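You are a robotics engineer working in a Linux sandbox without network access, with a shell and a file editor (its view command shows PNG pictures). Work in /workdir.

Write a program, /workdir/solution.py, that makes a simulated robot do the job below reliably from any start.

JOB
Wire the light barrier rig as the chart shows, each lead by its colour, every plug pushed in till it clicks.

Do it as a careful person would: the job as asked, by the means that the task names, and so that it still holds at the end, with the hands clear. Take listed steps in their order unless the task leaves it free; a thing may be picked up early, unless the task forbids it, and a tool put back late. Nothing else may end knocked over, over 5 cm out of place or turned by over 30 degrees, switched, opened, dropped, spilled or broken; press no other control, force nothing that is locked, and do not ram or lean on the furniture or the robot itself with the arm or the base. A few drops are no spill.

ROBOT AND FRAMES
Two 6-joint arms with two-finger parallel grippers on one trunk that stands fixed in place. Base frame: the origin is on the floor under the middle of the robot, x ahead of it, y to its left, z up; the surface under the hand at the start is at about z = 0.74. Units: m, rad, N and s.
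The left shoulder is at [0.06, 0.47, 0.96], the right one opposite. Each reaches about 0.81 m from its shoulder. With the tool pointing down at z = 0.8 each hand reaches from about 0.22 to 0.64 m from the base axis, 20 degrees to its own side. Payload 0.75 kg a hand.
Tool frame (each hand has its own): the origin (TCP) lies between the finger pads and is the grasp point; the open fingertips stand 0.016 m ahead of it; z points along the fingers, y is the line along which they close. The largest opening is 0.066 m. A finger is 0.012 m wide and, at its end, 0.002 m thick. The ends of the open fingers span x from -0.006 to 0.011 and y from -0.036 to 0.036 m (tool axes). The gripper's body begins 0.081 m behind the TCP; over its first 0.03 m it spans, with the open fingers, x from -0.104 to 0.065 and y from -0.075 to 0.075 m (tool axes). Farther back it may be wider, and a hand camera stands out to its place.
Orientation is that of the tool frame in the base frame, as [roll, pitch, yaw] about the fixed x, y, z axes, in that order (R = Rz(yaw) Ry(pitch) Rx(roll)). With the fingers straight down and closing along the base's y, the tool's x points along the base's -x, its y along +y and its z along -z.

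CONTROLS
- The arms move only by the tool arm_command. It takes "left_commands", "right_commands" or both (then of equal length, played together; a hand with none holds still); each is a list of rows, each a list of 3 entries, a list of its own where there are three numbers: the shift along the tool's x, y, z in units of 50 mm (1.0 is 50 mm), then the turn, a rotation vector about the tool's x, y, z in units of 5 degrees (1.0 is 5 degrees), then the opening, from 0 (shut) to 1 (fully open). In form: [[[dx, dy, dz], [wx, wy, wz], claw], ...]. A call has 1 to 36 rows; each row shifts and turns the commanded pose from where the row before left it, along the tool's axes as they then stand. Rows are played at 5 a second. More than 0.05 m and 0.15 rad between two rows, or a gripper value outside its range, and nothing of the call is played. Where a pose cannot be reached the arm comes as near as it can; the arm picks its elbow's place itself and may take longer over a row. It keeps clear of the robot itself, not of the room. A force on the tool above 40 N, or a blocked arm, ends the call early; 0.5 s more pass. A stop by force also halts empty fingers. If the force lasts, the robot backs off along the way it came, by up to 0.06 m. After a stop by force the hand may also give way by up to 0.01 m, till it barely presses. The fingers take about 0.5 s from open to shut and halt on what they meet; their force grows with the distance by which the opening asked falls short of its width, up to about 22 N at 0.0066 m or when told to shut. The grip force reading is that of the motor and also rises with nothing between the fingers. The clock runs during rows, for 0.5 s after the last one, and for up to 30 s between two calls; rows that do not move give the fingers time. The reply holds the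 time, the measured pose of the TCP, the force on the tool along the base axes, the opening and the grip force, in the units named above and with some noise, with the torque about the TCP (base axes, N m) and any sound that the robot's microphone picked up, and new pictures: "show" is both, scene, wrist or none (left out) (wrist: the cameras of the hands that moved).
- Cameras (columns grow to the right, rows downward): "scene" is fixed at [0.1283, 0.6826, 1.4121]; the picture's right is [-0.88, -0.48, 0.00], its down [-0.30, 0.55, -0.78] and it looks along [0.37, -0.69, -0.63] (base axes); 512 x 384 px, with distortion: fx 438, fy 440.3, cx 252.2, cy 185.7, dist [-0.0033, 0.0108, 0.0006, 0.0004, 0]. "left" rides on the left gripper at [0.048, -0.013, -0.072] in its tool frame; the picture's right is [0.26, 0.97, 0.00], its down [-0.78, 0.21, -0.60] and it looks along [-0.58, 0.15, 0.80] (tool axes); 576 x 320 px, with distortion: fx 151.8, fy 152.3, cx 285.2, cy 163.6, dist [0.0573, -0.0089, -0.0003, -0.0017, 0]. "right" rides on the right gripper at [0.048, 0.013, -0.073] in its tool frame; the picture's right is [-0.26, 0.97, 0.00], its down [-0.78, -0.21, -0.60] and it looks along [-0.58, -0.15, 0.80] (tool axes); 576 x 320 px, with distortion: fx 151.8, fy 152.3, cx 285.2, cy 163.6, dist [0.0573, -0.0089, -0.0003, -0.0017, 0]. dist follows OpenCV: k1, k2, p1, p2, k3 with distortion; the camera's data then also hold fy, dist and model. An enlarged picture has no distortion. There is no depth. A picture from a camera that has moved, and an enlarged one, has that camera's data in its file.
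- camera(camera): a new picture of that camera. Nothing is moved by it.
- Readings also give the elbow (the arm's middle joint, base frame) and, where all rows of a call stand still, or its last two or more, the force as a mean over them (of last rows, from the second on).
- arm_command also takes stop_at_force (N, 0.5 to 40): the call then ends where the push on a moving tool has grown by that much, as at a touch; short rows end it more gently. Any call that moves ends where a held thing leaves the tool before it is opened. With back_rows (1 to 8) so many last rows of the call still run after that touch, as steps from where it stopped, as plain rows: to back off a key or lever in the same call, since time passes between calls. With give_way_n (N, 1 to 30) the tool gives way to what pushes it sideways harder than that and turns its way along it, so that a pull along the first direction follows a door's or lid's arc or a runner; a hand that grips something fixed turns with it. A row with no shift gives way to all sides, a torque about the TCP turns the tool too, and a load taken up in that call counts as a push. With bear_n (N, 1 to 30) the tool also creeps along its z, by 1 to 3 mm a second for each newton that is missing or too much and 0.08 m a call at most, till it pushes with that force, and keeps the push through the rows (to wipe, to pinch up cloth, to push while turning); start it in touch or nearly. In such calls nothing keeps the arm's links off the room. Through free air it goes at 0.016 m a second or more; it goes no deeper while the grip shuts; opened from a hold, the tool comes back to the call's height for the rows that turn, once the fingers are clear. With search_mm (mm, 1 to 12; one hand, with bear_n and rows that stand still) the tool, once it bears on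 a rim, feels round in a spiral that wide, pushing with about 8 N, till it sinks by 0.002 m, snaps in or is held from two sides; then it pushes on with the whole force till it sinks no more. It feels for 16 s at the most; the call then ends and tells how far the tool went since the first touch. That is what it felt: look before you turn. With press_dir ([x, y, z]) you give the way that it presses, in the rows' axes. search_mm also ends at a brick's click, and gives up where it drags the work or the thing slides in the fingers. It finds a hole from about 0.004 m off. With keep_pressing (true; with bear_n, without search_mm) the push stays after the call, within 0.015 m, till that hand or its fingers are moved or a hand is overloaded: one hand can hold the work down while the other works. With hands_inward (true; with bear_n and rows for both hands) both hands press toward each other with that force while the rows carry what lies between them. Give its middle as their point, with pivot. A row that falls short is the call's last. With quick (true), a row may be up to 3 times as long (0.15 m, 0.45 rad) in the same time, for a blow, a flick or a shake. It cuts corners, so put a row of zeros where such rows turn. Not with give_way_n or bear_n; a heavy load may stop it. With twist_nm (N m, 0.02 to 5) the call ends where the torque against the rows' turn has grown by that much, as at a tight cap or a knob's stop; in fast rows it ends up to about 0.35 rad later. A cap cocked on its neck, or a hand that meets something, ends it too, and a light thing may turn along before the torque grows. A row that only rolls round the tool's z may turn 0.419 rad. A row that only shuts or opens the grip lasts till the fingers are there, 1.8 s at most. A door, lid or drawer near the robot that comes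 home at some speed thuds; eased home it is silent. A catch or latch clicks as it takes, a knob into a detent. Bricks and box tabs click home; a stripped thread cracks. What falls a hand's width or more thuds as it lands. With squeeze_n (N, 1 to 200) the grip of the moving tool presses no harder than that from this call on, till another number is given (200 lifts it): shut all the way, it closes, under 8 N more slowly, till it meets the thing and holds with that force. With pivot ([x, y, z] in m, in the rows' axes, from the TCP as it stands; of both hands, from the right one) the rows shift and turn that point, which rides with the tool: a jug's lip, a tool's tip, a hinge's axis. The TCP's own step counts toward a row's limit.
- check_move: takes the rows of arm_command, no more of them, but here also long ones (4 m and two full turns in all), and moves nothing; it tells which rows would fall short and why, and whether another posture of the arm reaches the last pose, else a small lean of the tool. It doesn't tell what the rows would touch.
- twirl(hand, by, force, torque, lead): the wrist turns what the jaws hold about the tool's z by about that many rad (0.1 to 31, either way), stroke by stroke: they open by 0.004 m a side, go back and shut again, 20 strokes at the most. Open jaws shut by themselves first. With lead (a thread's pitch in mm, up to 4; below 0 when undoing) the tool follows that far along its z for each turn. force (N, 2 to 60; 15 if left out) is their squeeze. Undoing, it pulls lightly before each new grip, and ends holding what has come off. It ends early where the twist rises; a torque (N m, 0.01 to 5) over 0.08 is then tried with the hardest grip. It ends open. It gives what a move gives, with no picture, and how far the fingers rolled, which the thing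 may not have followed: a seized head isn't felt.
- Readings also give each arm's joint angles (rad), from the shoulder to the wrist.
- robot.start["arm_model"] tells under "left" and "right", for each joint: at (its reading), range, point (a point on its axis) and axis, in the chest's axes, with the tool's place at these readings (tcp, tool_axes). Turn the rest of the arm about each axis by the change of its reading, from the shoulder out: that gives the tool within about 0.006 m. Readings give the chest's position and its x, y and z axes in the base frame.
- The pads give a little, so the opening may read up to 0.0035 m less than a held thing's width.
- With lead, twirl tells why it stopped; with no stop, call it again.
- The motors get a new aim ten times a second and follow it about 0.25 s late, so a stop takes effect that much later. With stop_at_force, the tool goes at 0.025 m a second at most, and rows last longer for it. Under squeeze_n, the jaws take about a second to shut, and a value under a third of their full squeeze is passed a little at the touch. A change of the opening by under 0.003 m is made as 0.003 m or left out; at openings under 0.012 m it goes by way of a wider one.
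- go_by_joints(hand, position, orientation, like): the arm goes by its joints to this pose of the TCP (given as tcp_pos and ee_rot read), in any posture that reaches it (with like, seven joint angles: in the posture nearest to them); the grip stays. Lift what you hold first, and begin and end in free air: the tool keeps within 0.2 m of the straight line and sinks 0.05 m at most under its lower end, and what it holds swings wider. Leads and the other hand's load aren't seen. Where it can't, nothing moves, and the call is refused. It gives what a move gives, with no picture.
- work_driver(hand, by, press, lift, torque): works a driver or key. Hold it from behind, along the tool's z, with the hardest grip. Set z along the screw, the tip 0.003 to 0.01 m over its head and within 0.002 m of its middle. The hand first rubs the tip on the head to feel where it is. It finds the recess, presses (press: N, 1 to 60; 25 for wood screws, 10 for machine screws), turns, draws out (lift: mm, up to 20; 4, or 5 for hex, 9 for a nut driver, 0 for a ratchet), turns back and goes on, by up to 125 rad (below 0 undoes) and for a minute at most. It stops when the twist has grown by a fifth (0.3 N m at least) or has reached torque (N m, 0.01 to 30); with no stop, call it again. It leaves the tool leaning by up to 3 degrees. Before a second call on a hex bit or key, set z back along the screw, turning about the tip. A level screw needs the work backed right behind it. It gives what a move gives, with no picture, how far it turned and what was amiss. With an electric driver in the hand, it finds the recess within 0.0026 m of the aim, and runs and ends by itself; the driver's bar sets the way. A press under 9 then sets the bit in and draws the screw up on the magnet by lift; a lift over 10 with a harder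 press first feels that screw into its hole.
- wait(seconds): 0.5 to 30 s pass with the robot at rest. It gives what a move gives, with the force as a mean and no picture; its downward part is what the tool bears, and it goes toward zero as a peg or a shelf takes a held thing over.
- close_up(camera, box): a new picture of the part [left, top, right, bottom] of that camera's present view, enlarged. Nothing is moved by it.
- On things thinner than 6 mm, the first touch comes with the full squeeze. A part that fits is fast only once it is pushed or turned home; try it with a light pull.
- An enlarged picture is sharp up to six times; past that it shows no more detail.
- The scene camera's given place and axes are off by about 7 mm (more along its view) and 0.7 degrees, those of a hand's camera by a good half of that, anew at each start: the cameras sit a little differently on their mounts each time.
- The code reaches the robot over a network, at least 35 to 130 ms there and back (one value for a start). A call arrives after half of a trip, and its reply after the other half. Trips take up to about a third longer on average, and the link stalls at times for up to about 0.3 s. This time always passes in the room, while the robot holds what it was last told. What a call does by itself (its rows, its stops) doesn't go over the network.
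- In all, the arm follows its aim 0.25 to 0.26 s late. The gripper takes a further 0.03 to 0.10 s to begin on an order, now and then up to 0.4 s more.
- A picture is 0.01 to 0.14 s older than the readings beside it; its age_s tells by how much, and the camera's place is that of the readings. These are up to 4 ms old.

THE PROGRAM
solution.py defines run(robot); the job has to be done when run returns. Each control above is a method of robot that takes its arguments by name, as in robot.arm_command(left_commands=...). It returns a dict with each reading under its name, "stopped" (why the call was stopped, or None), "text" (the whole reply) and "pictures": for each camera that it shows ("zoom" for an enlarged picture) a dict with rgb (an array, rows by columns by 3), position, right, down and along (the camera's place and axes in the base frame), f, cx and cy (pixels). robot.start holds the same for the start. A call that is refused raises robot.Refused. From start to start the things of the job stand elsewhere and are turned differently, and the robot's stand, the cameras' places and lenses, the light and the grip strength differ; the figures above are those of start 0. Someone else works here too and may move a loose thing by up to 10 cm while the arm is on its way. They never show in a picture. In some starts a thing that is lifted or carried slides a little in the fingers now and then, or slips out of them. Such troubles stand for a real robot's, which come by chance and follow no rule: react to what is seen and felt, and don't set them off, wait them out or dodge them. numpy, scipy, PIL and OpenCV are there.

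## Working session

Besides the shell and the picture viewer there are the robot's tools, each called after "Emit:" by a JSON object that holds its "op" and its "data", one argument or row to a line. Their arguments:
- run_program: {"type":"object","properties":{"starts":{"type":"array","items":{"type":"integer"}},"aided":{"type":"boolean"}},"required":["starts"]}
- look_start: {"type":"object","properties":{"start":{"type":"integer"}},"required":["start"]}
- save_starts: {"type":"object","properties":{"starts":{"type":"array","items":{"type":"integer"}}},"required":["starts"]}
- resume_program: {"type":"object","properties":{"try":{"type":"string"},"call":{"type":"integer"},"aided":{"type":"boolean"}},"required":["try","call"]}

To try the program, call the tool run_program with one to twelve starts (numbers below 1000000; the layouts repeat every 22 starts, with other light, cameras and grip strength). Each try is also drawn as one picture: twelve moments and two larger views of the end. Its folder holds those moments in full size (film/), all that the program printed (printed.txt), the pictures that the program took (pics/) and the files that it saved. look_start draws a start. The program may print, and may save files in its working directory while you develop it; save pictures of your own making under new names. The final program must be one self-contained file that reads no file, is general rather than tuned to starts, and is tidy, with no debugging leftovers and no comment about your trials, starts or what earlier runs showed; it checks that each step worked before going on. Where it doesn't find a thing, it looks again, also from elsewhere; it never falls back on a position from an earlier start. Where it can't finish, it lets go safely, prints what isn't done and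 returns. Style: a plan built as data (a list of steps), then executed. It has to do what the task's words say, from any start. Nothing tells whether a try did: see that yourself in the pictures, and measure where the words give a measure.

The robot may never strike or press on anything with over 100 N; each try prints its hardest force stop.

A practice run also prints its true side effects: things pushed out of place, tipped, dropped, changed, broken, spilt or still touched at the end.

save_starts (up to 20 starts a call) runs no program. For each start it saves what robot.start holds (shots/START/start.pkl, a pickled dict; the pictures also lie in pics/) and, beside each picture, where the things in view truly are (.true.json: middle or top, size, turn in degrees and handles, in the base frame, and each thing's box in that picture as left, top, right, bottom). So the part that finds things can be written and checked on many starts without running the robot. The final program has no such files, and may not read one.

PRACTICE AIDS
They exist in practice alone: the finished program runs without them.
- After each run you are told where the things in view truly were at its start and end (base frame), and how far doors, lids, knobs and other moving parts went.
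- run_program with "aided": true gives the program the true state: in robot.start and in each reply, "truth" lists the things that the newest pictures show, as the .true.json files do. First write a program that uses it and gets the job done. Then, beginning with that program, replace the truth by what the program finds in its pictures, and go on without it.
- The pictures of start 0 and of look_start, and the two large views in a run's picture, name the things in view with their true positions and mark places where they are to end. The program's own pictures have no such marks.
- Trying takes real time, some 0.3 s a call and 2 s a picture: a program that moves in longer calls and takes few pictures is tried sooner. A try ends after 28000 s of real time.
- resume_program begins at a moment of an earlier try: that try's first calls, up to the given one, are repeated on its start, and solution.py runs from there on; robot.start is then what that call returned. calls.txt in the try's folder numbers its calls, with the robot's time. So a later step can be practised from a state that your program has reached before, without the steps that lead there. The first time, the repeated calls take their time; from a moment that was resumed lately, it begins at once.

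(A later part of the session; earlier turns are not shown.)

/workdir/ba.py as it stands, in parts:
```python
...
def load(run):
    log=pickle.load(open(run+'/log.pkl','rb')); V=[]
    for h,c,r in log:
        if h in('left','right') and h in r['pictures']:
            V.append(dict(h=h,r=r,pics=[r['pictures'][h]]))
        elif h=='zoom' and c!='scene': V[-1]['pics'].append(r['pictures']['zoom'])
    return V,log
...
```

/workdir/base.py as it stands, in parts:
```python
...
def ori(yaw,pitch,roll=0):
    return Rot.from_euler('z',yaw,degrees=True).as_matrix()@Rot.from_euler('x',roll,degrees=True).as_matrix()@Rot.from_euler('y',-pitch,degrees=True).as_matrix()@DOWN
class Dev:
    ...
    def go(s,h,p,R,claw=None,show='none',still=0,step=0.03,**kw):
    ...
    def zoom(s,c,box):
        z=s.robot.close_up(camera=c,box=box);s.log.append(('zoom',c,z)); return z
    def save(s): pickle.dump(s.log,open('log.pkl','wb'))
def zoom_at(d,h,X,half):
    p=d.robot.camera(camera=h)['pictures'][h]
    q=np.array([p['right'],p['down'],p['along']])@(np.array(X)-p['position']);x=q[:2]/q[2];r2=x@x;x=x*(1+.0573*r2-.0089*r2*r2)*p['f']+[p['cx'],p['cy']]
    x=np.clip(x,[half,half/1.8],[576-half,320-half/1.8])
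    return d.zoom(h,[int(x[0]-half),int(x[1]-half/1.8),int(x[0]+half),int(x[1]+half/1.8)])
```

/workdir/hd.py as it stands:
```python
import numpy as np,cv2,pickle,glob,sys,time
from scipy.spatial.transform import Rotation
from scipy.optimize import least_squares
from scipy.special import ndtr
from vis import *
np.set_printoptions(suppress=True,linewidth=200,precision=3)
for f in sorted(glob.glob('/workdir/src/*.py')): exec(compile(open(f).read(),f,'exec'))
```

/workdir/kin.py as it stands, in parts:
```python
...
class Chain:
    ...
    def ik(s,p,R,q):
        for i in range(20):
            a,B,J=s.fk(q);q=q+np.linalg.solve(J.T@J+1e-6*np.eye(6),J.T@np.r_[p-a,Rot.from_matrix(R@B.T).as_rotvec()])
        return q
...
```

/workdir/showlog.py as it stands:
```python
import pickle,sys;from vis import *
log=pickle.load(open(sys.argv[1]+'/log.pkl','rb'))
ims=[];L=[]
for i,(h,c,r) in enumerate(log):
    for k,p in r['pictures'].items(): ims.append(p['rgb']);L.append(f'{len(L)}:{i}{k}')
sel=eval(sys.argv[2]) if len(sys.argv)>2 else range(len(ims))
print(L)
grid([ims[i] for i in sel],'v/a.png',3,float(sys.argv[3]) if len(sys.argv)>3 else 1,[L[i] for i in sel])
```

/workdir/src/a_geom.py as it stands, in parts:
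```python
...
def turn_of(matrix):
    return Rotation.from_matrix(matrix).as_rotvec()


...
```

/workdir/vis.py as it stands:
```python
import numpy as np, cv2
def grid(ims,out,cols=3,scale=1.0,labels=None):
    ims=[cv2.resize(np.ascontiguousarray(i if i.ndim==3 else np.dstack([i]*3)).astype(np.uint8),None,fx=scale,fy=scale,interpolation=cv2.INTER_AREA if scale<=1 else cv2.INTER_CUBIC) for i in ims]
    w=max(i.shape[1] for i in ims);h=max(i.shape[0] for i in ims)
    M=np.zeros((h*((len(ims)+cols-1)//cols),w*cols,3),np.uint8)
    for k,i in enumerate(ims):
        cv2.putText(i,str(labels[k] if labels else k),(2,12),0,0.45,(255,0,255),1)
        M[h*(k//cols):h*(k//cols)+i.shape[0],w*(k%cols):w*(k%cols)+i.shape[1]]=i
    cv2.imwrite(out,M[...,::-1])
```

```bash
cd /workdir; cat > t7.py <<'E'
from hd import *
from kin import Chain
log=pickle.load(open(sys.argv[1]+'/log.pkl','rb'));st=log[0][2]
H='left';C=Chain(st,H);last=None
for h,c,r in log:
        if h!=H: continue
        q=np.array(r[h+'_joint angles'])[C.k];Rm=Rotation.from_euler('xyz',r[h+'_ee_rot']).as_matrix()
        qc=C.ik(*c,q);o=np.array([.44,.15,.8])
        print(' '.join('%5.1f'%x for x in (c[0]-o)*1e3),'|',' '.join('%5.1f'%x for x in (r[h+'_tcp_pos']-o)*1e3),'|',' '.join('%3.0f'%x for x in turn_of(Rm@c[1].T)*1e3),'|',' '.join('%3.0f'%x for x in (qc-q)*1e3),'|',' '.join('%d'%x for x in q*1e3))
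E
python t7.py runs/012_start0
```

```text
-20.0   0.0   0.0 | -21.5  -0.6   3.1 |   1   4  -1 |  -2   7   0  -7 -10   7 | 806 559 1684 -276 738 993
  0.0   0.0   0.0 |  -1.4   0.2   0.5 |  -2   4   1 |  -1   3  -3  -4  -2   2 | 773 599 1618 -262 756 949
  0.5   0.0   0.0 |  -0.9  -0.2   0.7 |  -2   4   1 |  -1   4  -1  -6  -3   1 | 773 599 1614 -260 757 949
  1.0   0.0   0.0 |  -0.9  -0.1   0.9 |  -2   4   1 |  -2   5  -3  -5  -2  -1 | 773 599 1614 -260 757 949
  1.5   0.0   0.0 |  -0.1  -0.8   1.3 |  -2   4  -0 |  -3   3   0  -5  -5   1 | 773 602 1609 -260 761 946
  2.0   0.0   0.0 |   0.0  -0.9   1.3 |  -2   4  -0 |  -4   4  -2  -5  -5   0 | 773 602 1609 -260 761 946
  2.5   0.0   0.0 |   0.8  -0.6   1.6 |   1   4   1 |  -2   5  -1  -6  -4   3 | 771 602 1607 -258 761 942
  3.0   0.0   0.0 |   1.2  -1.1   1.6 |   1   4   1 |  -2   4  -0  -6  -6   3 | 770 604 1604 -258 764 941
  3.5   0.0   0.0 |   1.2  -1.0   1.2 |  -1   6   0 |  -3   3  -0  -5  -6   2 | 770 606 1602 -258 764 941
  4.0   0.0   0.0 |   1.7  -1.5   1.4 |  -0   4  -1 |  -4   4   1  -5  -7   0 | 770 606 1599 -258 766 941
  4.5   0.0   0.0 |   2.0  -1.5   1.5 |  -0   4  -1 |  -4   4  -1  -5  -6  -1 | 770 607 1599 -258 766 941
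  5.0   0.0   0.0 |   3.3  -1.6   0.6 |  -0   4  -1 |  -3   1   3  -5  -6  -0 | 768 611 1593 -257 766 939
  5.0  -0.3   0.0 |   3.4  -1.7   0.6 |  -0   4  -1 |  -3   1   2  -5  -5   0 | 768 611 1593 -257 766 939
  5.0  -0.6   0.0 |   3.5  -1.7   0.6 |  -0   4  -1 |  -2   2   1  -5  -4   1 | 768 611 1593 -257 766 939
  5.0  -0.9   0.0 |   3.6  -1.8   0.7 |  -0   4  -1 |  -2   3   1  -5  -4   1 | 768 611 1592 -257 766 939
  5.0  -1.2   0.0 |   3.9  -2.0   1.1 |  -0   4  -1 |  -1   1   2  -5  -7   1 | 768 613 1590 -257 770 939
  5.0  -1.5   0.0 |   4.0  -2.1   1.2 |  -0   4  -1 |  -1   2   3  -5  -7   2 | 768 613 1588 -257 770 939
  5.0  -1.8   0.0 |   4.1  -2.1   1.2 |  -0   4  -1 |  -0   2   2  -5  -6   2 | 768 613 1588 -257 770 939
  5.0  -2.1   0.0 |   4.2  -2.2   1.4 |  -0   4  -1 |   0   3   1  -5  -6   2 | 768 613 1588 -257 771 939
  5.0  -2.4   0.0 |   4.3  -2.3   1.5 |  -0   4   1 |   1   3   1  -5  -6   3 | 768 613 1587 -257 771 939
  5.0  -2.1   0.0 |   4.4  -2.4   1.5 |  -0   4   1 |   0   3   2  -5  -6   2 | 768 613 1587 -257 771 939
  5.0  -1.8   0.0 |   4.4  -2.5   1.5 |  -0   4   1 |  -0   1   3  -5  -7   2 | 768 614 1587 -257 771 939
  5.0  -1.5   0.0 |   4.7  -2.7   1.4 |  -0   4   1 |  -1   1   4  -5  -8   2 | 768 614 1587 -257 771 939
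  5.0  -1.2   0.0 |   4.7  -2.7   1.4 |  -0   4   1 |  -1   0   7  -5  -8   1 | 768 614 1585 -257 771 939
  5.0  -0.9   0.0 |   4.7  -2.7   1.4 |  -0   4   1 |  -2  -0   8  -5  -9   1 | 768 614 1585 -257 771 939
  5.0  -0.6   0.0 |   4.7  -2.7   1.3 |  -0   4   1 |  -2  -1   9  -5  -9   3 | 768 614 1585 -257 771 937
  5.0  -0.3   0.0 |   4.7  -2.7   1.3 |  -0   4   1 |  -3  -2  10  -5 -10   2 | 768 614 1585 -257 771 937
  5.0   0.0   0.0 |   4.7  -2.6   1.2 |  -0   4   1 |  -3  -2  11  -5 -11   2 | 768 614 1585 -257 771 937
  5.0   0.3   0.0 |   4.7  -2.6   1.1 |  -0   4   1 |  -4  -3  12  -5 -11   2 | 768 614 1585 -257 771 937
  5.0   0.6   0.0 |   4.8  -1.9   0.9 |   1   5   2 |  -2  -3  11  -5 -12   3 | 766 614 1587 -257 771 935
  5.0   0.9   0.0 |   4.8  -1.8   0.8 |   1   5   2 |  -3  -4  13  -5 -12   3 | 766 614 1587 -257 771 935
  5.0   1.2   0.0 |   4.8  -1.7   0.7 |   1   5   2 |  -3  -4  14  -5 -13   3 | 766 614 1587 -257 771 935
  5.0   1.5   0.0 |   5.3  -0.4   0.2 |   1   5   2 |  -2  -5  14  -5 -12   2 | 764 614 1588 -257 770 935
  5.0   1.8   0.0 |   5.2  -0.3   0.1 |   2   5   2 |  -2  -5  13  -5 -13   2 | 764 614 1590 -257 770 935
  8.0   1.8   0.0 |   6.4   1.1  -0.1 |   2   5   0 |  -3   0   2  -5  -7  -0 | 761 614 1590 -255 768 930
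 11.0   1.8   0.0 |   9.3   0.4   1.6 |   0   4  -1 |  -3   4   0  -7  -8   3 | 756 616 1580 -251 773 920
 11.0   1.8  -0.3 |   9.5   0.6   1.2 |   1   6  -1 |  -3   3   0  -7  -8   3 | 756 618 1580 -251 773 920
 11.0   1.8  -0.6 |   9.6   0.5   1.2 |   1   6   1 |  -3   3   3  -7  -9   3 | 756 618 1578 -251 773 920
 11.0   1.8  -0.9 |   9.7   0.5   1.2 |   1   6   1 |  -3   4   3  -7 -10   4 | 756 618 1578 -251 773 920
 11.0   1.8  -1.2 |   9.7   0.4   1.2 |   1   6   1 |  -3   5   3  -7 -10   4 | 756 618 1578 -251 773 920
 11.0   1.8  -1.5 |   9.5   0.6   0.8 |   1   6   1 |  -3   3   3  -7 -11   4 | 756 620 1578 -251 773 920
 11.0   1.8  -1.8 |   9.6   0.5   0.6 |   1   6   1 |  -3   4   5  -8 -12   4 | 756 620 1576 -251 773 920
 11.0   1.8  -2.1 |   9.6   0.5   0.6 |   1   6   1 |  -3   4   5  -8 -12   5 | 756 620 1576 -251 773 920
 11.0   1.8  -2.4 |   9.5   0.7  -0.4 |   2   7  -1 |  -3   4   5  -8 -13   5 | 756 621 1576 -251 773 920
 11.0   1.8  -1.4 |   9.6   0.7  -0.4 |   2   7  -1 |  -3   0   5  -7 -11   4 | 756 623 1576 -251 773 920
 11.0   1.8  -0.4 |   9.6   0.7  -0.5 |   2   7  -1 |  -3  -2   4  -7  -8   3 | 756 623 1576 -251 773 920
 11.0   1.8   0.6 |   9.6   0.6  -0.5 |   2   7  -1 |  -3  -4   4  -6  -6   2 | 756 623 1576 -251 773 920
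 11.0   1.8   1.6 |   9.4   0.9  -0.5 |   3   7   1 |  -3  -6   4  -6  -6   2 | 756 623 1576 -251 775 920
 11.0   1.8   2.6 |   9.3   1.1  -0.5 |   3   9   1 |  -3  -8   3  -5  -6   1 | 756 623 1576 -251 777 920
 11.0   1.8   3.6 |   9.1   1.2  -0.5 |   5   9   1 |  -3 -10   3  -4  -4  -0 | 756 623 1576 -251 778 920
 11.0   1.8   4.6 |   9.1   1.5  -0.3 |   5  11   1 |  -3 -12   3  -4  -2  -1 | 756 623 1576 -251 778 920
 11.0   1.8   5.6 |   8.7   1.9  -0.6 |   8  14  -1 |  -3 -14   4  -4  -6   2 | 756 623 1574 -250 784 916
 11.0   1.8   6.6 |   8.7   1.9  -0.4 |   8  14  -1 |  -3 -14   4  -4  -4   1 | 756 621 1574 -250 784 916
 11.0   1.8   7.6 |   8.4   2.2  -0.4 |  10  16  -1 |  -3 -15   3  -5  -4   2 | 756 621 1574 -248 787 915
 11.0   1.8   8.6 |   7.9   2.7  -0.3 |  12  18  -0 |  -3 -17   3  -4  -6   1 | 756 621 1574 -248 791 915
 11.0   1.8   9.6 |   7.6   3.0  -0.1 |  13  19  -0 |  -3 -19   2  -6  -7   2 | 756 621 1574 -246 794 913
 11.0   1.8  10.6 |   7.5   3.1   0.1 |  15  21   0 |  -3 -21   3  -5  -6   1 | 756 621 1573 -246 796 913
 11.0   1.8  11.6 |   7.2   3.7   0.4 |  17  23   1 |  -3 -23   2  -5  -9   0 | 756 621 1573 -246 801 913
 11.0   1.8  12.6 |   7.0   3.8   0.7 |  18  23   1 |  -3 -24   4  -6  -9   1 | 756 620 1571 -244 803 911
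 11.0   1.8  13.6 |   6.9   3.5   1.6 |  18  25  -1 |  -3 -24   3  -5  -9   4 | 756 618 1571 -244 805 908
 13.0   1.8  13.6 |   8.7   3.4   3.4 |  17  23  -1 |  -2 -20   1  -5  -9   3 | 752 618 1566 -243 808 904
 15.0   1.8  13.6 |  10.2   2.3   4.9 |  13  19  -0 |  -5 -16  -1  -5  -6   1 | 752 618 1560 -241 808 902
 17.0   1.8  13.6 |  14.8   1.8   8.6 |   9  14   1 |  -3 -12   5  -6  -8   4 | 747 618 1546 -239 813 894
 19.0   1.8  13.6 |  16.2   1.5   9.5 |   7  12   0 |  -3  -8   1  -6  -5   2 | 744 618 1543 -237 813 892
 21.0   1.8  13.6 |  18.2   1.2  11.1 |   3   9  -1 |  -3  -3  -2  -5  -4   1 | 742 618 1538 -237 815 888
 23.0   1.8  13.6 |  20.5   0.6  13.4 |   2   7  -1 |  -4   1  -1  -5  -6   2 | 740 618 1529 -236 820 883
 25.0   1.8  13.6 |  23.0   0.2  15.1 |  -2   5   0 |  -4   3   0  -5  -7   0 | 737 620 1520 -234 824 880
 27.0   1.8  13.6 |  25.2   0.5  15.5 |   0   5   1 |  -3   4   1  -6  -9   2 | 733 623 1511 -232 829 874
 29.0   1.8  13.6 |  27.0   0.8  14.3 |   0   5   1 |  -3   1   1  -6  -8   1 | 730 630 1503 -230 831 871
 31.0   1.8  13.6 |  28.4   0.2  15.0 |   0   5   1 |  -5   4   0  -6  -8   0 | 730 632 1496 -229 834 867
```

```bash
cd /workdir; head -16 runs/007_start0/calls.txt; (cat base.py; cat <<'E'
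import sys
def run(robot):
    sys.stdout=open('out.txt','w',buffering=1)
    d=Dev(robot)
    h='left'
    d.go(h,[0.40,0.22,0.84],ori(-45,15),0.0)
    R=ori(2,15)
    d.go(h,[0.48,0.33,0.80],R,0.0)
    def tr(r): 
        t=[t for t in r['truth'] if t['name']=='yellow plug'][-1]; print('     ',t['centre'],t['tilt']); return np.array(t['centre'])
    off=np.array([0,0.008,0.002])
    for x in (0.50,0.51,0.52,0.53,0.537):
        w=np.array([x,0.322+(x-0.547)*0.035,0.775])
        d.go(h,w+off,R,0.0,still=1); c=tr(d.zoom(h,[200,130,350,213]))
        off[1:]+=0.7*(w-c)[1:]
    for n in (6,12,20):
        r=robot.arm_command(left_commands=[[[0,0,0],[0,0,0],0]]*10,bear_n=n,search_mm=4,press_dir=list(R.T@[1,0.03,0]),show='none');print(r['text'])
        tr(d.zoom(h,[200,130,350,213]))
        if 'click' in r['text']: break
    r=robot.arm_command(left_commands=[[[0,0,0],[0,0,0],0.5]]*3,show='none');print(r['text'])
    tr(d.zoom(h,[200,130,350,213]))
    r=robot.arm_command(left_commands=[[[0.1,0,-.3],[0,0,0],0.5]]*3,show='none');print(r['text'])
    tr(d.zoom(h,[200,80,400,190]))
    d.zoom('scene',[100,260,185,324])
    d.save()
E
) > solution.py
```

```text
1 2.1 s arm_command
2 5.8 s arm_command
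3 5.9 s close_up
4 7.5 s arm_command
5 7.6 s close_up
6 9.2 s arm_command
7 9.2 s close_up
8 10.8 s arm_command
9 10.9 s close_up
10 13.5 s arm_command
11 13.6 s close_up
12 14.3 s arm_command
13 14.4 s close_up
14 15.2 s arm_command
15 15.2 s close_up
16 16.0 s arm_command
```

Emit:
{"op": "resume_program", "data": {
  "try": "005_start0",
  "call": 29,
  "aided": true
}}

```text
start 0: the program ran to its end; ended at 57 s after 23 calls; force stops 3, the hardest at 40 N; side effects: none; picture: runs/013_start0/film.png
truly, at the start (base frame, m): yellow lead middle [0.324, 0.308, 0.743]; yellow plug middle [0.316, 0.149, 0.747], turned 178.0 degrees; yellow plug middle [0.362, 0.153, 0.747], turned 16.0 degrees; orange lead middle [0.36, -0.143, 0.748]; orange plug middle [0.373, 0.012, 0.747], turned 164.0 degrees; orange plug middle [0.418, 0.004, 0.747], turned -7.0 degrees; black lead middle [0.468, 0.329, 0.743]; black plug middle [0.477, 0.169, 0.747], turned 180.0 degrees; black plug middle [0.522, 0.179, 0.747], turned -176.0 degrees; purple lead middle [0.415, -0.232, 0.743]; purple plug middle [0.32, -0.104, 0.747], turned -158.0 degrees; purple plug middle [0.36, -0.082, 0.747], turned 36.0 degrees
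truly, at the end (base frame, m): yellow lead middle [0.344, 0.342, 0.748]; yellow plug middle [0.319, 0.16, 0.748], turned 179.0 degrees; yellow plug middle [0.541, 0.324, 0.775], turned 103.0 degrees; orange lead middle [0.36, -0.143, 0.748]; orange plug middle [0.373, 0.012, 0.747], turned 164.0 degrees; orange plug middle [0.418, 0.004, 0.747], turned -7.0 degrees; black lead middle [0.468, 0.329, 0.743]; black plug middle [0.477, 0.169, 0.747], turned 180.0 degrees; black plug middle [0.522, 0.179, 0.747], turned -176.0 degrees; purple lead middle [0.415, -0.232, 0.743]; purple plug middle [0.32, -0.104, 0.747], turned -158.0 degrees; purple plug middle [0.36, -0.082, 0.747], turned 36.0 degrees; wiring chart middle [0.739, 0.058, 0.873], turned -88.0 degrees
```

```bash
cd /workdir; grep -v '^right\|^chest\|^left_el\|^left joints\|^stops' runs/013_start0/out.txt; python showlog.py runs/013_start0 "range(-6,0)" 0.8
```

```text
left 22.8 to [0.4  0.22 0.84] err [ 2.2 -4.4  3.5] [-0.6 -0.4 -0.2] F [8.8, -6.8, -6.5] open 0.0139 22.0 None []
left 24.8 to [0.48 0.33 0.8 ] err [-1.  -3.   9.4] [-0.8 -0.5 -0.3] F [-9.8, 3.4, 2.9] open 0.0139 22.3 None []
left 26.0 to [0.5    0.3284 0.777 ] err [-0.8 -4.9 10.2] [-1.  -0.2  0.2] F [-9.5, 3.1, 4.0] open 0.0139 22.1 None []
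      [0.493, 0.32, 0.776] 91
left 27.0 to [0.51   0.329  0.7763] err [ 0.1 -5.5 10.6] [-1.  -0.5  0.2] F [-11.4, 3.6, 2.7] open 0.0139 21.7 None []
      [0.504, 0.32, 0.776] 91
left 28.1 to [0.52   0.3298 0.7756] err [-0.3 -5.3  8.9] [-1.1 -0.5  0.1] F [-11.6, 4.3, 2.5] open 0.0139 22.0 None []
      [0.513, 0.321, 0.774] 91
left 29.1 to [0.53   0.3302 0.7763] err [ 0.2 -4.9  9.5] [-1.  -0.6  0.2] F [-12.3, 4.1, 2.6] open 0.0139 22.0 None []
      [0.524, 0.321, 0.775] 91
left 30.2 to [0.537  0.3307 0.7763] err [ 0.7 -5.5  9.6] [-1.1 -0.5  0.1] F [-11.2, 3.3, 3.1] open 0.0139 21.6 None []
      [0.531, 0.322, 0.775] 91
clock: 41.4
left_tcp_pos: [0.5492, 0.3259, 0.786]
left_ee_rot: [3.138, 0.197, -3.094]
left_contact_force: [2.0, -0.1, 2.8]
left_mean force: [-19.93, 5.3, 2.28]
left_moment: [-0.01, -0.08, -0.02]
left_opening: 0.0142
left_grasp_force: 22.4
left_joint angles: [0.316, 0.663, 0.0, 1.541, -0.105, 0.756, 0.431]
the left tool went since the first touch: [0.0047, 0.0, 0.0004]
stopped in row 10 (left hand): the force on the tool passed its limit at 40 N (the readings are from after the stop); the commanded pose is now the measured one
      [0.541, 0.323, 0.775] 91
clock: 49.3
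left_tcp_pos: [0.552, 0.3255, 0.7863]
left_ee_rot: [3.121, 0.127, -3.107]
left_contact_force: [3.6, -0.7, 2.9]
left_mean force: [-20.45, 4.65, 5.63]
left_moment: [0.02, 0.01, 0.06]
left_opening: 0.0142
left_grasp_force: 21.4
left_joint angles: [0.311, 0.707, 0.0, 1.447, -0.082, 0.878, 0.394]
the left tool went since the first touch: [0.0029, 0.0002, 0.0002]
stopped in row 10 (left hand): the force on the tool passed its limit at 40 N (the readings are from after the stop); the commanded pose is now the measured one
      [0.541, 0.323, 0.777] 89
clock: 53.2
left_tcp_pos: [0.5529, 0.3254, 0.7858]
left_ee_rot: [3.105, 0.084, -3.128]
left_contact_force: [3.4, -1.0, 4.7]
left_mean force: [-21.1, 5.94, 6.46]
left_moment: [-0.23, -0.4, -0.13]
left_opening: 0.0142
left_grasp_force: 22.0
left_joint angles: [0.309, 0.733, 0.0, 1.393, -0.075, 0.948, 0.365]
the left tool went since the first touch: [0.0005, 0.0002, -0.0005]
stopped in row 10 (left hand): the force on the tool passed its limit at 40 N (the readings are from after the stop); the commanded pose is now the measured one
      [0.541, 0.324, 0.776] 90
clock: 55.5
left_tcp_pos: [0.5527, 0.3255, 0.7858]
left_ee_rot: [3.105, 0.084, -3.13]
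left_contact_force: [1.7, -0.4, 0.5]
left_mean force: [0.94, -0.3, 0.89]
left_moment: [0.12, 0.28, 0.01]
left_opening: 0.0331
left_grasp_force: 0.0
left_joint angles: [0.309, 0.733, 0.0, 1.393, -0.075, 0.949, 0.365]
      [0.541, 0.324, 0.775] 91
clock: 56.8
left_tcp_pos: [0.5349, 0.326, 0.8208]
left_ee_rot: [3.103, 0.084, -3.122]
left_contact_force: [15.0, -5.6, -5.6]
left_moment: [-0.06, -0.32, -0.06]
left_opening: 0.0331
left_grasp_force: 0.0
left_joint angles: [0.319, 0.621, 0.0, 1.471, -0.075, 0.986, 0.379]
      [0.541, 0.324, 0.775] 91
['0:0zoom', '1:4zoom', '2:6zoom', '3:8zoom', '4:10zoom', '5:12zoom', '6:13zoom', '7:14zoom', '8:15zoom', '9:16zoom', '10:17zoom', '11:18zoom']
```

View /workdir/v/a.png

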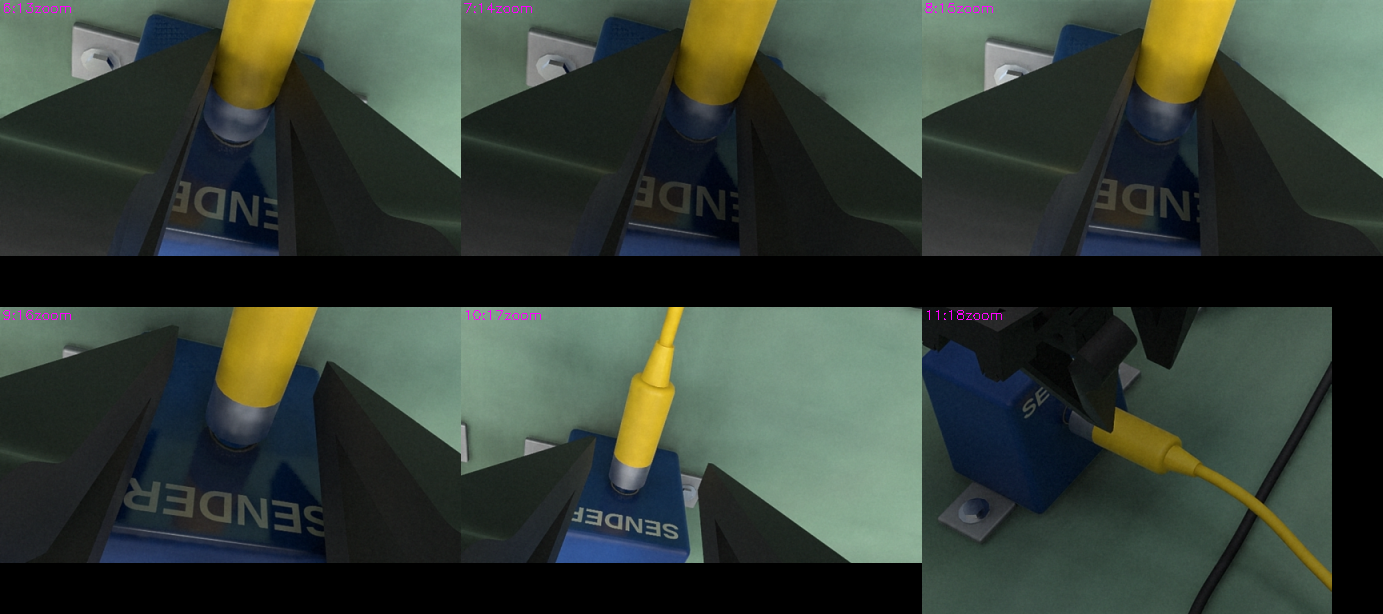

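```bash
cd /workdir; tail -12 runs/013_start0/calls.txt; python - <<'E'
import pickle
l=pickle.load(open('/workdir/runs/013_start0/log.pkl','rb'))
print(l[-2][2]['truth']); print(l[-2][2].keys()); print(l[2][2].keys())
E
(cat base.py; cat <<'E'
import sys
def run(robot):
    sys.stdout=open('out.txt','w',buffering=1)
    d=Dev(robot)
    h='left'
    d.go(h,[0.53,0.326,0.85],ori(0,0),1.0)
    d.go(h,[0.56,0.30,0.835],ori(-90,10),1.0,still=1)
    zoom_at(d,h,[.565,.326,.777],48)
    d.go(h,[0.535,0.36,0.80],ori(-90,55),1.0,still=1)
    zoom_at(d,h,[.56,.326,.777],48)
    d.go(h,[0.50,0.30,0.87],ori(-45,30),1.0,still=1)
    d.go(h,[0.54,0.204,0.79],ori(0,50),1.0,still=1)
    zoom_at(d,h,[.572,.204,.777],48)
    d.go(h,[0.40,0.2,0.85],ori(0,10),1.0,still=1)
    d.go(h,[0.40,0.04,0.775],ori(-90,55),1.0,still=1)
    zoom_at(d,h,[.385,.04,.747],48)
    zoom_at(d,h,[.42,.035,.747],48)
    d.save()
E
) > solution.py
```

```text
41 30.2 s close_up
42 41.4 s arm_command
43 41.5 s close_up
44 49.3 s arm_command
45 49.3 s close_up
46 53.2 s arm_command
47 53.3 s close_up
48 55.5 s arm_command
49 55.6 s close_up
50 56.8 s arm_command
51 56.8 s close_up
52 56.9 s close_up
[{'name': 'yellow lead', 'centre': [0.344, 0.342, 0.748], 'corners': [[0.276, 0.414, 0.742], [0.312, 0.189, 0.747], [0.511, 0.324, 0.774], [0.306, 0.44, 0.742]], 'top_z': 0.774}, {'name': 'yellow plug', 'centre': [0.319, 0.16, 0.748], 'size': [0.015, 0.015, 0.065], 'yaw': 179.0, 'tilt': 90, 'foot_top_z': [0.74, 0.755]}, {'name': 'yellow plug', 'centre': [0.541, 0.324, 0.775], 'size': [0.015, 0.015, 0.065], 'yaw': 103.0, 'tilt': 91, 'foot_top_z': [0.766, 0.784]}, {'name': 'orange lead', 'centre': [0.36, -0.143, 0.748], 'corners': [[0.313, -0.23, 0.742], [0.368, -0.244, 0.745], [0.413, -0.026, 0.747], [0.368, -0.018,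 0.747]], 'top_z': 0.758}, {'name': 'orange plug', 'centre': [0.373, 0.012, 0.747], 'size': [0.015, 0.015, 0.065], 'yaw': 164.0, 'tilt': 90, 'foot_top_z': [0.74, 0.755]}, {'name': 'orange plug', 'centre': [0.418, 0.004, 0.747], 'size': [0.015, 0.015, 0.065], 'yaw': -7.0, 'tilt': 90, 'foot_top_z': [0.739, 0.755]}, {'name': 'black lead', 'centre': [0.468, 0.329, 0.743], 'corners': [[0.427, 0.433, 0.742], [0.471, 0.199, 0.747], [0.516, 0.208, 0.747], [0.462, 0.445, 0.742]], 'top_z': 0.747}, {'name': 'black plug', 'centre': [0.477, 0.169, 0.747], 'size': [0.015, 0.015, 0.065], 'yaw': 180.0, 'tilt': 90, 'foot_top_z': [0.74, 0.755]}, {'name': 'black plug', 'centre': [0.522, 0.179, 0.747], 'size': [0.015, 0.015, 0.065], 'yaw': -176.0, 'tilt': 90, 'foot_top_z': [0.74, 0.755]}, {'name': 'purple lead', 'centre': [0.415, -0.232, 0.743], 'corners': [[0.335, -0.131, 0.747], [0.451, -0.336, 0.742], [0.483, -0.32, 0.742], [0.375, -0.109, 0.747]], 'top_z': 0.747}, {'name': 'purple plug', 'centre': [0.32, -0.104, 0.747], 'size': [0.015, 0.015, 0.065], 'yaw': -158.0, 'tilt': 90, 'foot_top_z': [0.74, 0.755]}, {'name': 'purple plug', 'centre': [0.36, -0.082, 0.747], 'size': [0.015, 0.015, 0.065], 'yaw': 36.0, 'tilt': 90, 'foot_top_z': [0.74, 0.755]}, {'name': 'wiring chart', 'centre': [0.739, 0.058, 0.873], 'size': [0.42, 0.193, 0.265], 'yaw': -88.0, 'tilt': 0, 'foot_top_z': [0.74, 1.005]}]
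dict_keys(['stopped', 'text', '2.95 times; it has an f, cx and cy of its own', 'truth', 'pictures'])
dict_keys(['stopped', 'text', 'clock', 'left_tcp_pos', 'left_ee_rot', 'left_contact_force', 'left_moment', 'left_opening', 'left_grasp_force', 'left_joint angles', 'left_elbow', 'right_tcp_pos', 'right_ee_rot', 'right_contact_force', 'right_moment', 'right_opening', 'right_grasp_force', 'right_joint angles', 'right_elbow', "left joints allow a turn about the tool's z of", 'chest position', 'chest axes', 'stops so far', 'truth', 'pictures'])
```

```bash
cd /workdir; sed -i 's/\[0.535,0.36,0.80\]/[0.53,0.385,0.79]/; s/\[0.56,0.30,0.835\]/[0.555,0.31,0.845]/; s/ori(-90,55),1.0,still=1)$/ori(-90,50),1.0,still=1)/; s/\[0.40,0.04,0.775\]/[0.40,0.03,0.785]/' solution.py
```

```text
(no output)
```

Emit:
{"op": "resume_program", "data": {
  "try": "013_start0",
  "call": 50,
  "aided": true
}}

```text
start 0: the program ran to its end; ended at 74 s after 17 calls; force stops 3, the hardest at 40 N; side effects: none; picture: runs/014_start0/film.png
truly, at the start (base frame, m): yellow lead middle [0.324, 0.308, 0.743]; yellow plug middle [0.316, 0.149, 0.747], turned 178.0 degrees; yellow plug middle [0.362, 0.153, 0.747], turned 16.0 degrees; orange lead middle [0.36, -0.143, 0.748]; orange plug middle [0.373, 0.012, 0.747], turned 164.0 degrees; orange plug middle [0.418, 0.004, 0.747], turned -7.0 degrees; black lead middle [0.468, 0.329, 0.743]; black plug middle [0.477, 0.169, 0.747], turned 180.0 degrees; black plug middle [0.522, 0.179, 0.747], turned -176.0 degrees; purple lead middle [0.415, -0.232, 0.743]; purple plug middle [0.32, -0.104, 0.747], turned -158.0 degrees; purple plug middle [0.36, -0.082, 0.747], turned 36.0 degrees
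truly, at the end (base frame, m): yellow lead middle [0.344, 0.342, 0.748]; yellow plug middle [0.319, 0.16, 0.748], turned 179.0 degrees; yellow plug middle [0.541, 0.324, 0.775], turned 103.0 degrees; orange lead middle [0.36, -0.143, 0.748]; orange plug middle [0.373, 0.012, 0.747], turned 164.0 degrees; orange plug middle [0.418, 0.004, 0.747], turned -7.0 degrees; black lead middle [0.468, 0.329, 0.743]; black plug middle [0.477, 0.169, 0.747], turned 180.0 degrees; black plug middle [0.522, 0.179, 0.747], turned -176.0 degrees; purple lead middle [0.415, -0.232, 0.743]; purple plug middle [0.32, -0.104, 0.747], turned -158.0 degrees; purple plug middle [0.36, -0.082, 0.747], turned 36.0 degrees; wiring chart middle [0.739, 0.058, 0.873], turned -88.0 degrees
```

```bash
cd /workdir; cat runs/014_start0/out.txt; python showlog.py runs/014_start0
```

```text
left 58.0 to [0.53  0.326 0.85 ] err [-5.5 -1.7 -3.6] [ 0.3  0.9 -0.1] F [0.2, -0.3, -7.9] open 0.066 0.0 None []
left 61.6 to [0.555 0.31  0.845] err [-1.7 -4.  10.5] [-0.2 -0.6  0. ] F [-14.4, 3.0, 0.8] open 0.066 0.1 None []
left 63.8 to [0.53  0.385 0.79 ] err [ 13.4 -26.9  35. ] [-2.2 -6.4 -2.2] F [5.6, -8.6, 15.2] open 0.066 0.3 None []
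left 66.3 to [0.5  0.3  0.87] err [-3.5 -2.4  1. ] [-0.1  0.7 -0.5] F [6.9, -3.0, -5.8] open 0.066 0.0 None []
left 67.9 to [0.54  0.204 0.79 ] err [-19.7  50.7  56.6] [  3.4   9.5 -23.4] F [-1.8, 0.1, 3.8] open 0.066 0.0 None ["left hand out of reach, approached as far as the arm can: row 4 (row 4: the arm can't take that pose from this posture; short by 0.005 m and 0.035 rad)"]
left 70.1 to [0.4  0.2  0.85] err [ -4.7 102.1  68.8] [  4.6  10.7 -23.7] F [0.9, -1.4, -8.0] open 0.066 0.1 None []
left 73.9 to [0.4   0.03  0.785] err [-80.  122.9  72.3] [  4.4   9.2 -23.5] F [-8.0, 4.4, 3.0] open 0.066 0.1 None []
['0:3zoom', '1:5zoom', '2:8zoom', '3:11zoom', '4:12zoom']
```

View /workdir/v/a.png

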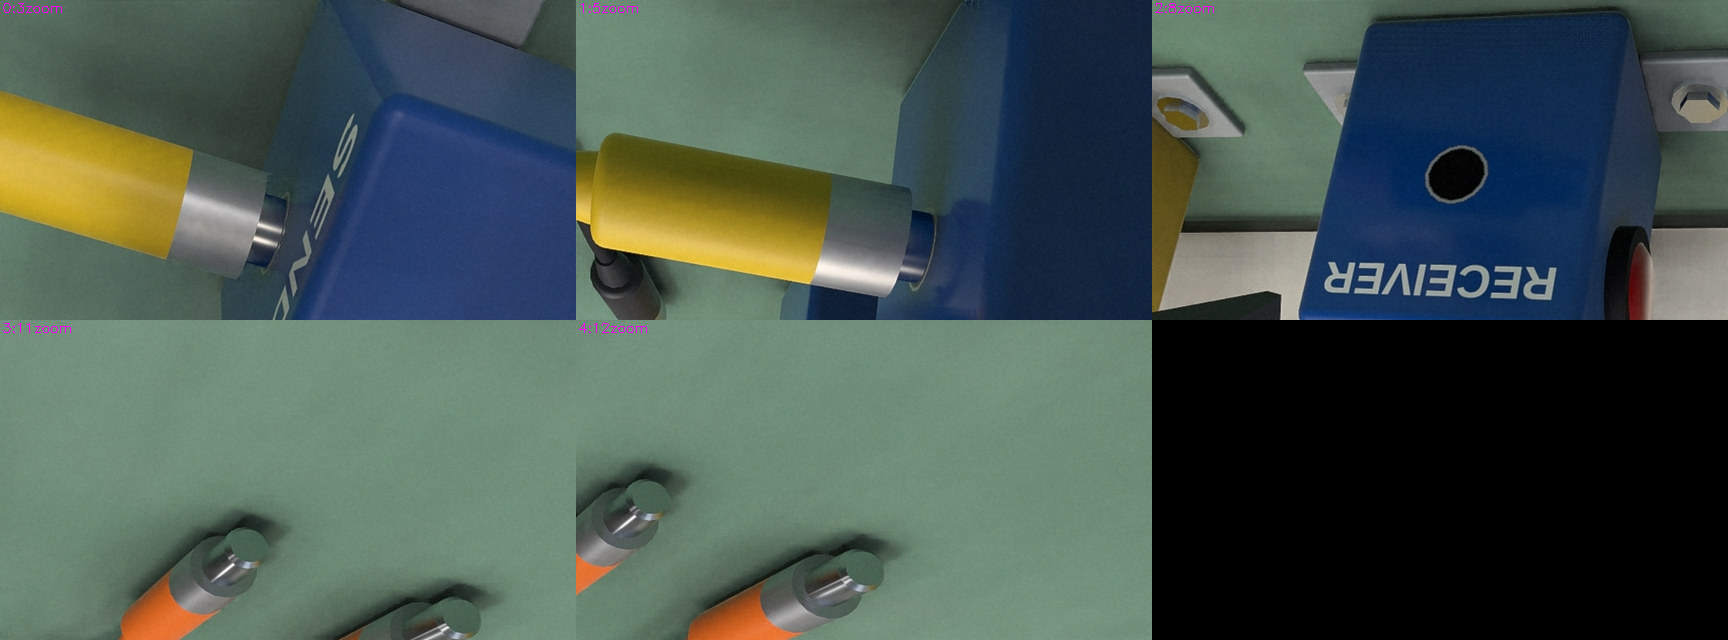

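```bash
cd /workdir; (cat base.py; sed -n '/^class Chain/,/^if __name__/p' kin.py | head -n -1; cat <<'E'
import sys
def run(robot):
    sys.stdout=open('out.txt','w',buffering=1)
    d=Dev(robot)
    h='left'
    R=ori(2,15);p=np.array([0.537,0.3307,0.7763]);d.cmd[h]=(p,R)
    def tr(r): 
        t=[t for t in r['truth'] if t['name']=='yellow plug'][-1]; print('     ',t['centre'],t['tilt'],d.r['left_tcp_pos'],d.r['left_ee_rot'],d.r['left_moment']); return np.array(t['centre'])
    for i in range(16):
        p=p+[0.002,0,0]
        d.go(h,p,R,0.0,still=0); c=tr(d.zoom(h,[200,130,350,213]));d.zoom('scene',[100,260,185,324])
        if d.r['stopped']: break
    d.save()
E
) > solution.py
```

```text
(no output)
```

Emit:
{"op": "resume_program", "data": {
  "try": "013_start0",
  "call": 40,
  "aided": true
}}

```text
start 0: the program ran to its end; ended at 45 s after 48 calls; force stops 1, the hardest at 40 N; side effects: yellow lead b is still touched; picture: runs/015_start0/film.png
truly, at the start (base frame, m): yellow lead middle [0.324, 0.308, 0.743]; yellow plug middle [0.316, 0.149, 0.747], turned 178.0 degrees; yellow plug middle [0.362, 0.153, 0.747], turned 16.0 degrees; orange lead middle [0.36, -0.143, 0.748]; orange plug middle [0.373, 0.012, 0.747], turned 164.0 degrees; orange plug middle [0.418, 0.004, 0.747], turned -7.0 degrees; black lead middle [0.468, 0.329, 0.743]; black plug middle [0.477, 0.169, 0.747], turned 180.0 degrees; black plug middle [0.522, 0.179, 0.747], turned -176.0 degrees; purple lead middle [0.415, -0.232, 0.743]; purple plug middle [0.32, -0.104, 0.747], turned -158.0 degrees; purple plug middle [0.36, -0.082, 0.747], turned 36.0 degrees
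truly, at the end (base frame, m): yellow lead middle [0.343, 0.34, 0.744]; yellow plug middle [0.319, 0.16, 0.748], turned 178.0 degrees; yellow plug middle [0.54, 0.323, 0.767], turned 153.0 degrees; orange lead middle [0.36, -0.143, 0.748]; orange plug middle [0.373, 0.012, 0.747], turned 164.0 degrees; orange plug middle [0.418, 0.004, 0.747], turned -7.0 degrees; black lead middle [0.468, 0.329, 0.743]; black plug middle [0.477, 0.169, 0.747], turned 179.0 degrees; black plug middle [0.522, 0.179, 0.747], turned -176.0 degrees; purple lead middle [0.415, -0.232, 0.743]; purple plug middle [0.32, -0.104, 0.747], turned -158.0 degrees; purple plug middle [0.36, -0.082, 0.747], turned 36.0 degrees; wiring chart middle [0.739, 0.058, 0.873], turned -88.0 degrees
```

```bash
cd /workdir; cat runs/015_start0/out.txt; python showlog.py runs/015_start0 "[0,2,4,6,-2,-1]" 0.8
```

```text
left 30.9 to [0.539  0.3307 0.7763] err [-0.2 -5.5  9.7] [-1.1 -0.6  0.2] F [-13.1, 4.0, 2.4] open 0.0139 22.0 None []
      [0.532, 0.322, 0.775] 91 [0.5388, 0.3252, 0.786] [-3.122, 0.271, -3.098] [-0.08, -0.32, -0.08]
left 31.9 to [0.541  0.3307 0.7763] err [ 0.1 -5.7  9.8] [-1.1 -0.6  0.2] F [-12.6, 3.4, 3.1] open 0.0139 22.0 None []
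      [0.535, 0.322, 0.775] 91 [0.5411, 0.325, 0.7861] [-3.122, 0.271, -3.098] [-0.05, -0.36, -0.05]
left 32.8 to [0.543  0.3307 0.7763] err [ 0.1 -4.5  9.7] [-1.  -0.3  0.3] F [-14.1, 4.2, 2.6] open 0.0139 22.1 None []
      [0.536, 0.323, 0.775] 91 [0.5431, 0.3262, 0.786] [-3.124, 0.267, -3.096] [-0.04, -0.34, -0.04]
left 33.8 to [0.545  0.3307 0.7763] err [-1.2 -4.4  9.7] [-1.  -0.2  0.4] F [-17.0, 5.3, 4.5] open 0.0139 21.9 None []
      [0.537, 0.323, 0.775] 91 [0.5438, 0.3263, 0.786] [-3.124, 0.264, -3.096] [-0.07, -0.34, -0.03]
left 34.7 to [0.547  0.3307 0.7763] err [-2.4 -4.7  9.8] [-0.9  0.1  0.5] F [-19.1, 5.1, 6.3] open 0.0139 22.0 None []
      [0.538, 0.323, 0.775] 91 [0.5446, 0.326, 0.7861] [-3.126, 0.26, -3.094] [-0.08, -0.38, -0.01]
left 35.6 to [0.549  0.3307 0.7763] err [-3.9 -4.7  9.5] [-0.9  0.3  0.5] F [-21.7, 5.6, 6.8] open 0.0139 22.1 None []
      [0.538, 0.323, 0.775] 92 [0.5451, 0.326, 0.7858] [-3.126, 0.256, -3.094] [-0.05, -0.4, -0.02]
left 36.5 to [0.551  0.3307 0.7763] err [-5.4 -4.7  8. ] [-0.8  0.6  0.6] F [-23.7, 6.6, 7.1] open 0.014 21.6 None []
      [0.538, 0.322, 0.773] 95 [0.5456, 0.326, 0.7843] [-3.128, 0.25, -3.093] [-0.07, -0.29, 0.03]
left 37.5 to [0.553  0.3307 0.7763] err [-7.  -4.8  7. ] [-0.7  0.9  0.6] F [-25.4, 6.3, 7.6] open 0.0142 22.4 None []
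      [0.538, 0.323, 0.772] 98 [0.546, 0.3259, 0.7833] [-3.129, 0.246, -3.093] [-0.05, -0.29, 0.02]
left 38.4 to [0.555  0.3307 0.7763] err [-8.6 -4.7  6. ] [-0.6  1.2  0.5] F [-27.3, 8.7, 8.1] open 0.0142 22.0 None []
      [0.539, 0.323, 0.771] 100 [0.5464, 0.326, 0.7823] [-3.131, 0.241, -3.096] [-0.07, -0.26, 0.02]
left 39.3 to [0.557  0.3307 0.7763] err [-10.   -4.6   5.4] [-0.5  1.5  0.6] F [-29.4, 7.2, 9.1] open 0.0142 21.8 None []
      [0.539, 0.323, 0.77] 102 [0.547, 0.3261, 0.7817] [-3.133, 0.236, -3.094] [-0.05, -0.22, 0.04]
left 40.3 to [0.559  0.3307 0.7763] err [-11.5  -4.5   4.5] [-0.5  1.7  0.5] F [-30.9, 7.4, 10.5] open 0.0142 22.1 None []
      [0.539, 0.323, 0.769] 104 [0.5475, 0.3262, 0.7808] [-3.133, 0.232, -3.096] [-0.06, -0.21, 0.04]
left 41.3 to [0.561  0.3307 0.7763] err [-12.9  -4.7   4. ] [-0.5  2.1  0.5] F [-35.1, 9.2, 12.1] open 0.0143 21.9 None []
      [0.54, 0.323, 0.768] 105 [0.5481, 0.326, 0.7803] [-3.135, 0.225, -3.096] [-0.06, -0.17, 0.03]
left 42.2 to [0.563  0.3307 0.7763] err [-14.1  -4.7   3.2] [-0.4  2.2  0.5] F [-35.2, 9.0, 11.3] open 0.0142 22.3 None []
      [0.54, 0.323, 0.768] 106 [0.5489, 0.326, 0.7795] [-3.136, 0.224, -3.096] [-0.08, -0.17, 0.05]
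left 43.1 to [0.565  0.3307 0.7763] err [-15.   -4.9   2.7] [-0.3  2.4  0.6] F [-36.1, 9.4, 10.9] open 0.0143 22.2 None []
      [0.54, 0.323, 0.768] 107 [0.55, 0.3258, 0.779] [-3.138, 0.22, -3.096] [-0.09, -0.16, 0.06]
left 44.0 to [0.567  0.3307 0.7763] err [-14.6  -4.6   1.7] [-0.4  2.5  0.6] F [-35.5, 9.0, 9.4] open 0.0145 22.0 None []
      [0.54, 0.323, 0.767] 107 [0.5524, 0.3261, 0.778] [-3.136, 0.218, -3.095] [-0.13, -0.14, 0.03]
left 45.3 to [0.569  0.3307 0.7763] err [-16.4  -4.4   1.7] [-0.2  2.8  0.6] F [4.1, -2.0, 2.8] open 0.0142 22.0 stopped in row 1 (left hand): the force on the tool passed its limit at 40 N (the readings are from after the stop); the commanded pose is now the measured one ['stopped in row 1 (left hand): the force on the tool passed its limit at 40 N (the readings are from after the stop); the commanded pose is now the measured one']
      [0.54, 0.323, 0.767] 107 [0.5526, 0.3263, 0.778] [-3.14, 0.213, -3.096] [-0.05, 0.02, -0.08]
['0:2zoom', '1:3zoom', '2:5zoom', '3:6zoom', '4:8zoom', '5:9zoom', '6:11zoom', '7:12zoom', '8:14zoom', '9:15zoom', '10:17zoom', '11:18zoom', '12:20zoom', '13:21zoom', '14:23zoom', '15:24zoom', '16:26zoom', '17:27zoom', '18:29zoom', '19:30zoom', '20:32zoom', '21:33zoom', '22:35zoom', '23:36zoom', '24:38zoom', '25:39zoom', '26:41zoom', '27:42zoom', '28:44zoom', '29:45zoom', '30:47zoom', '31:48zoom']
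```

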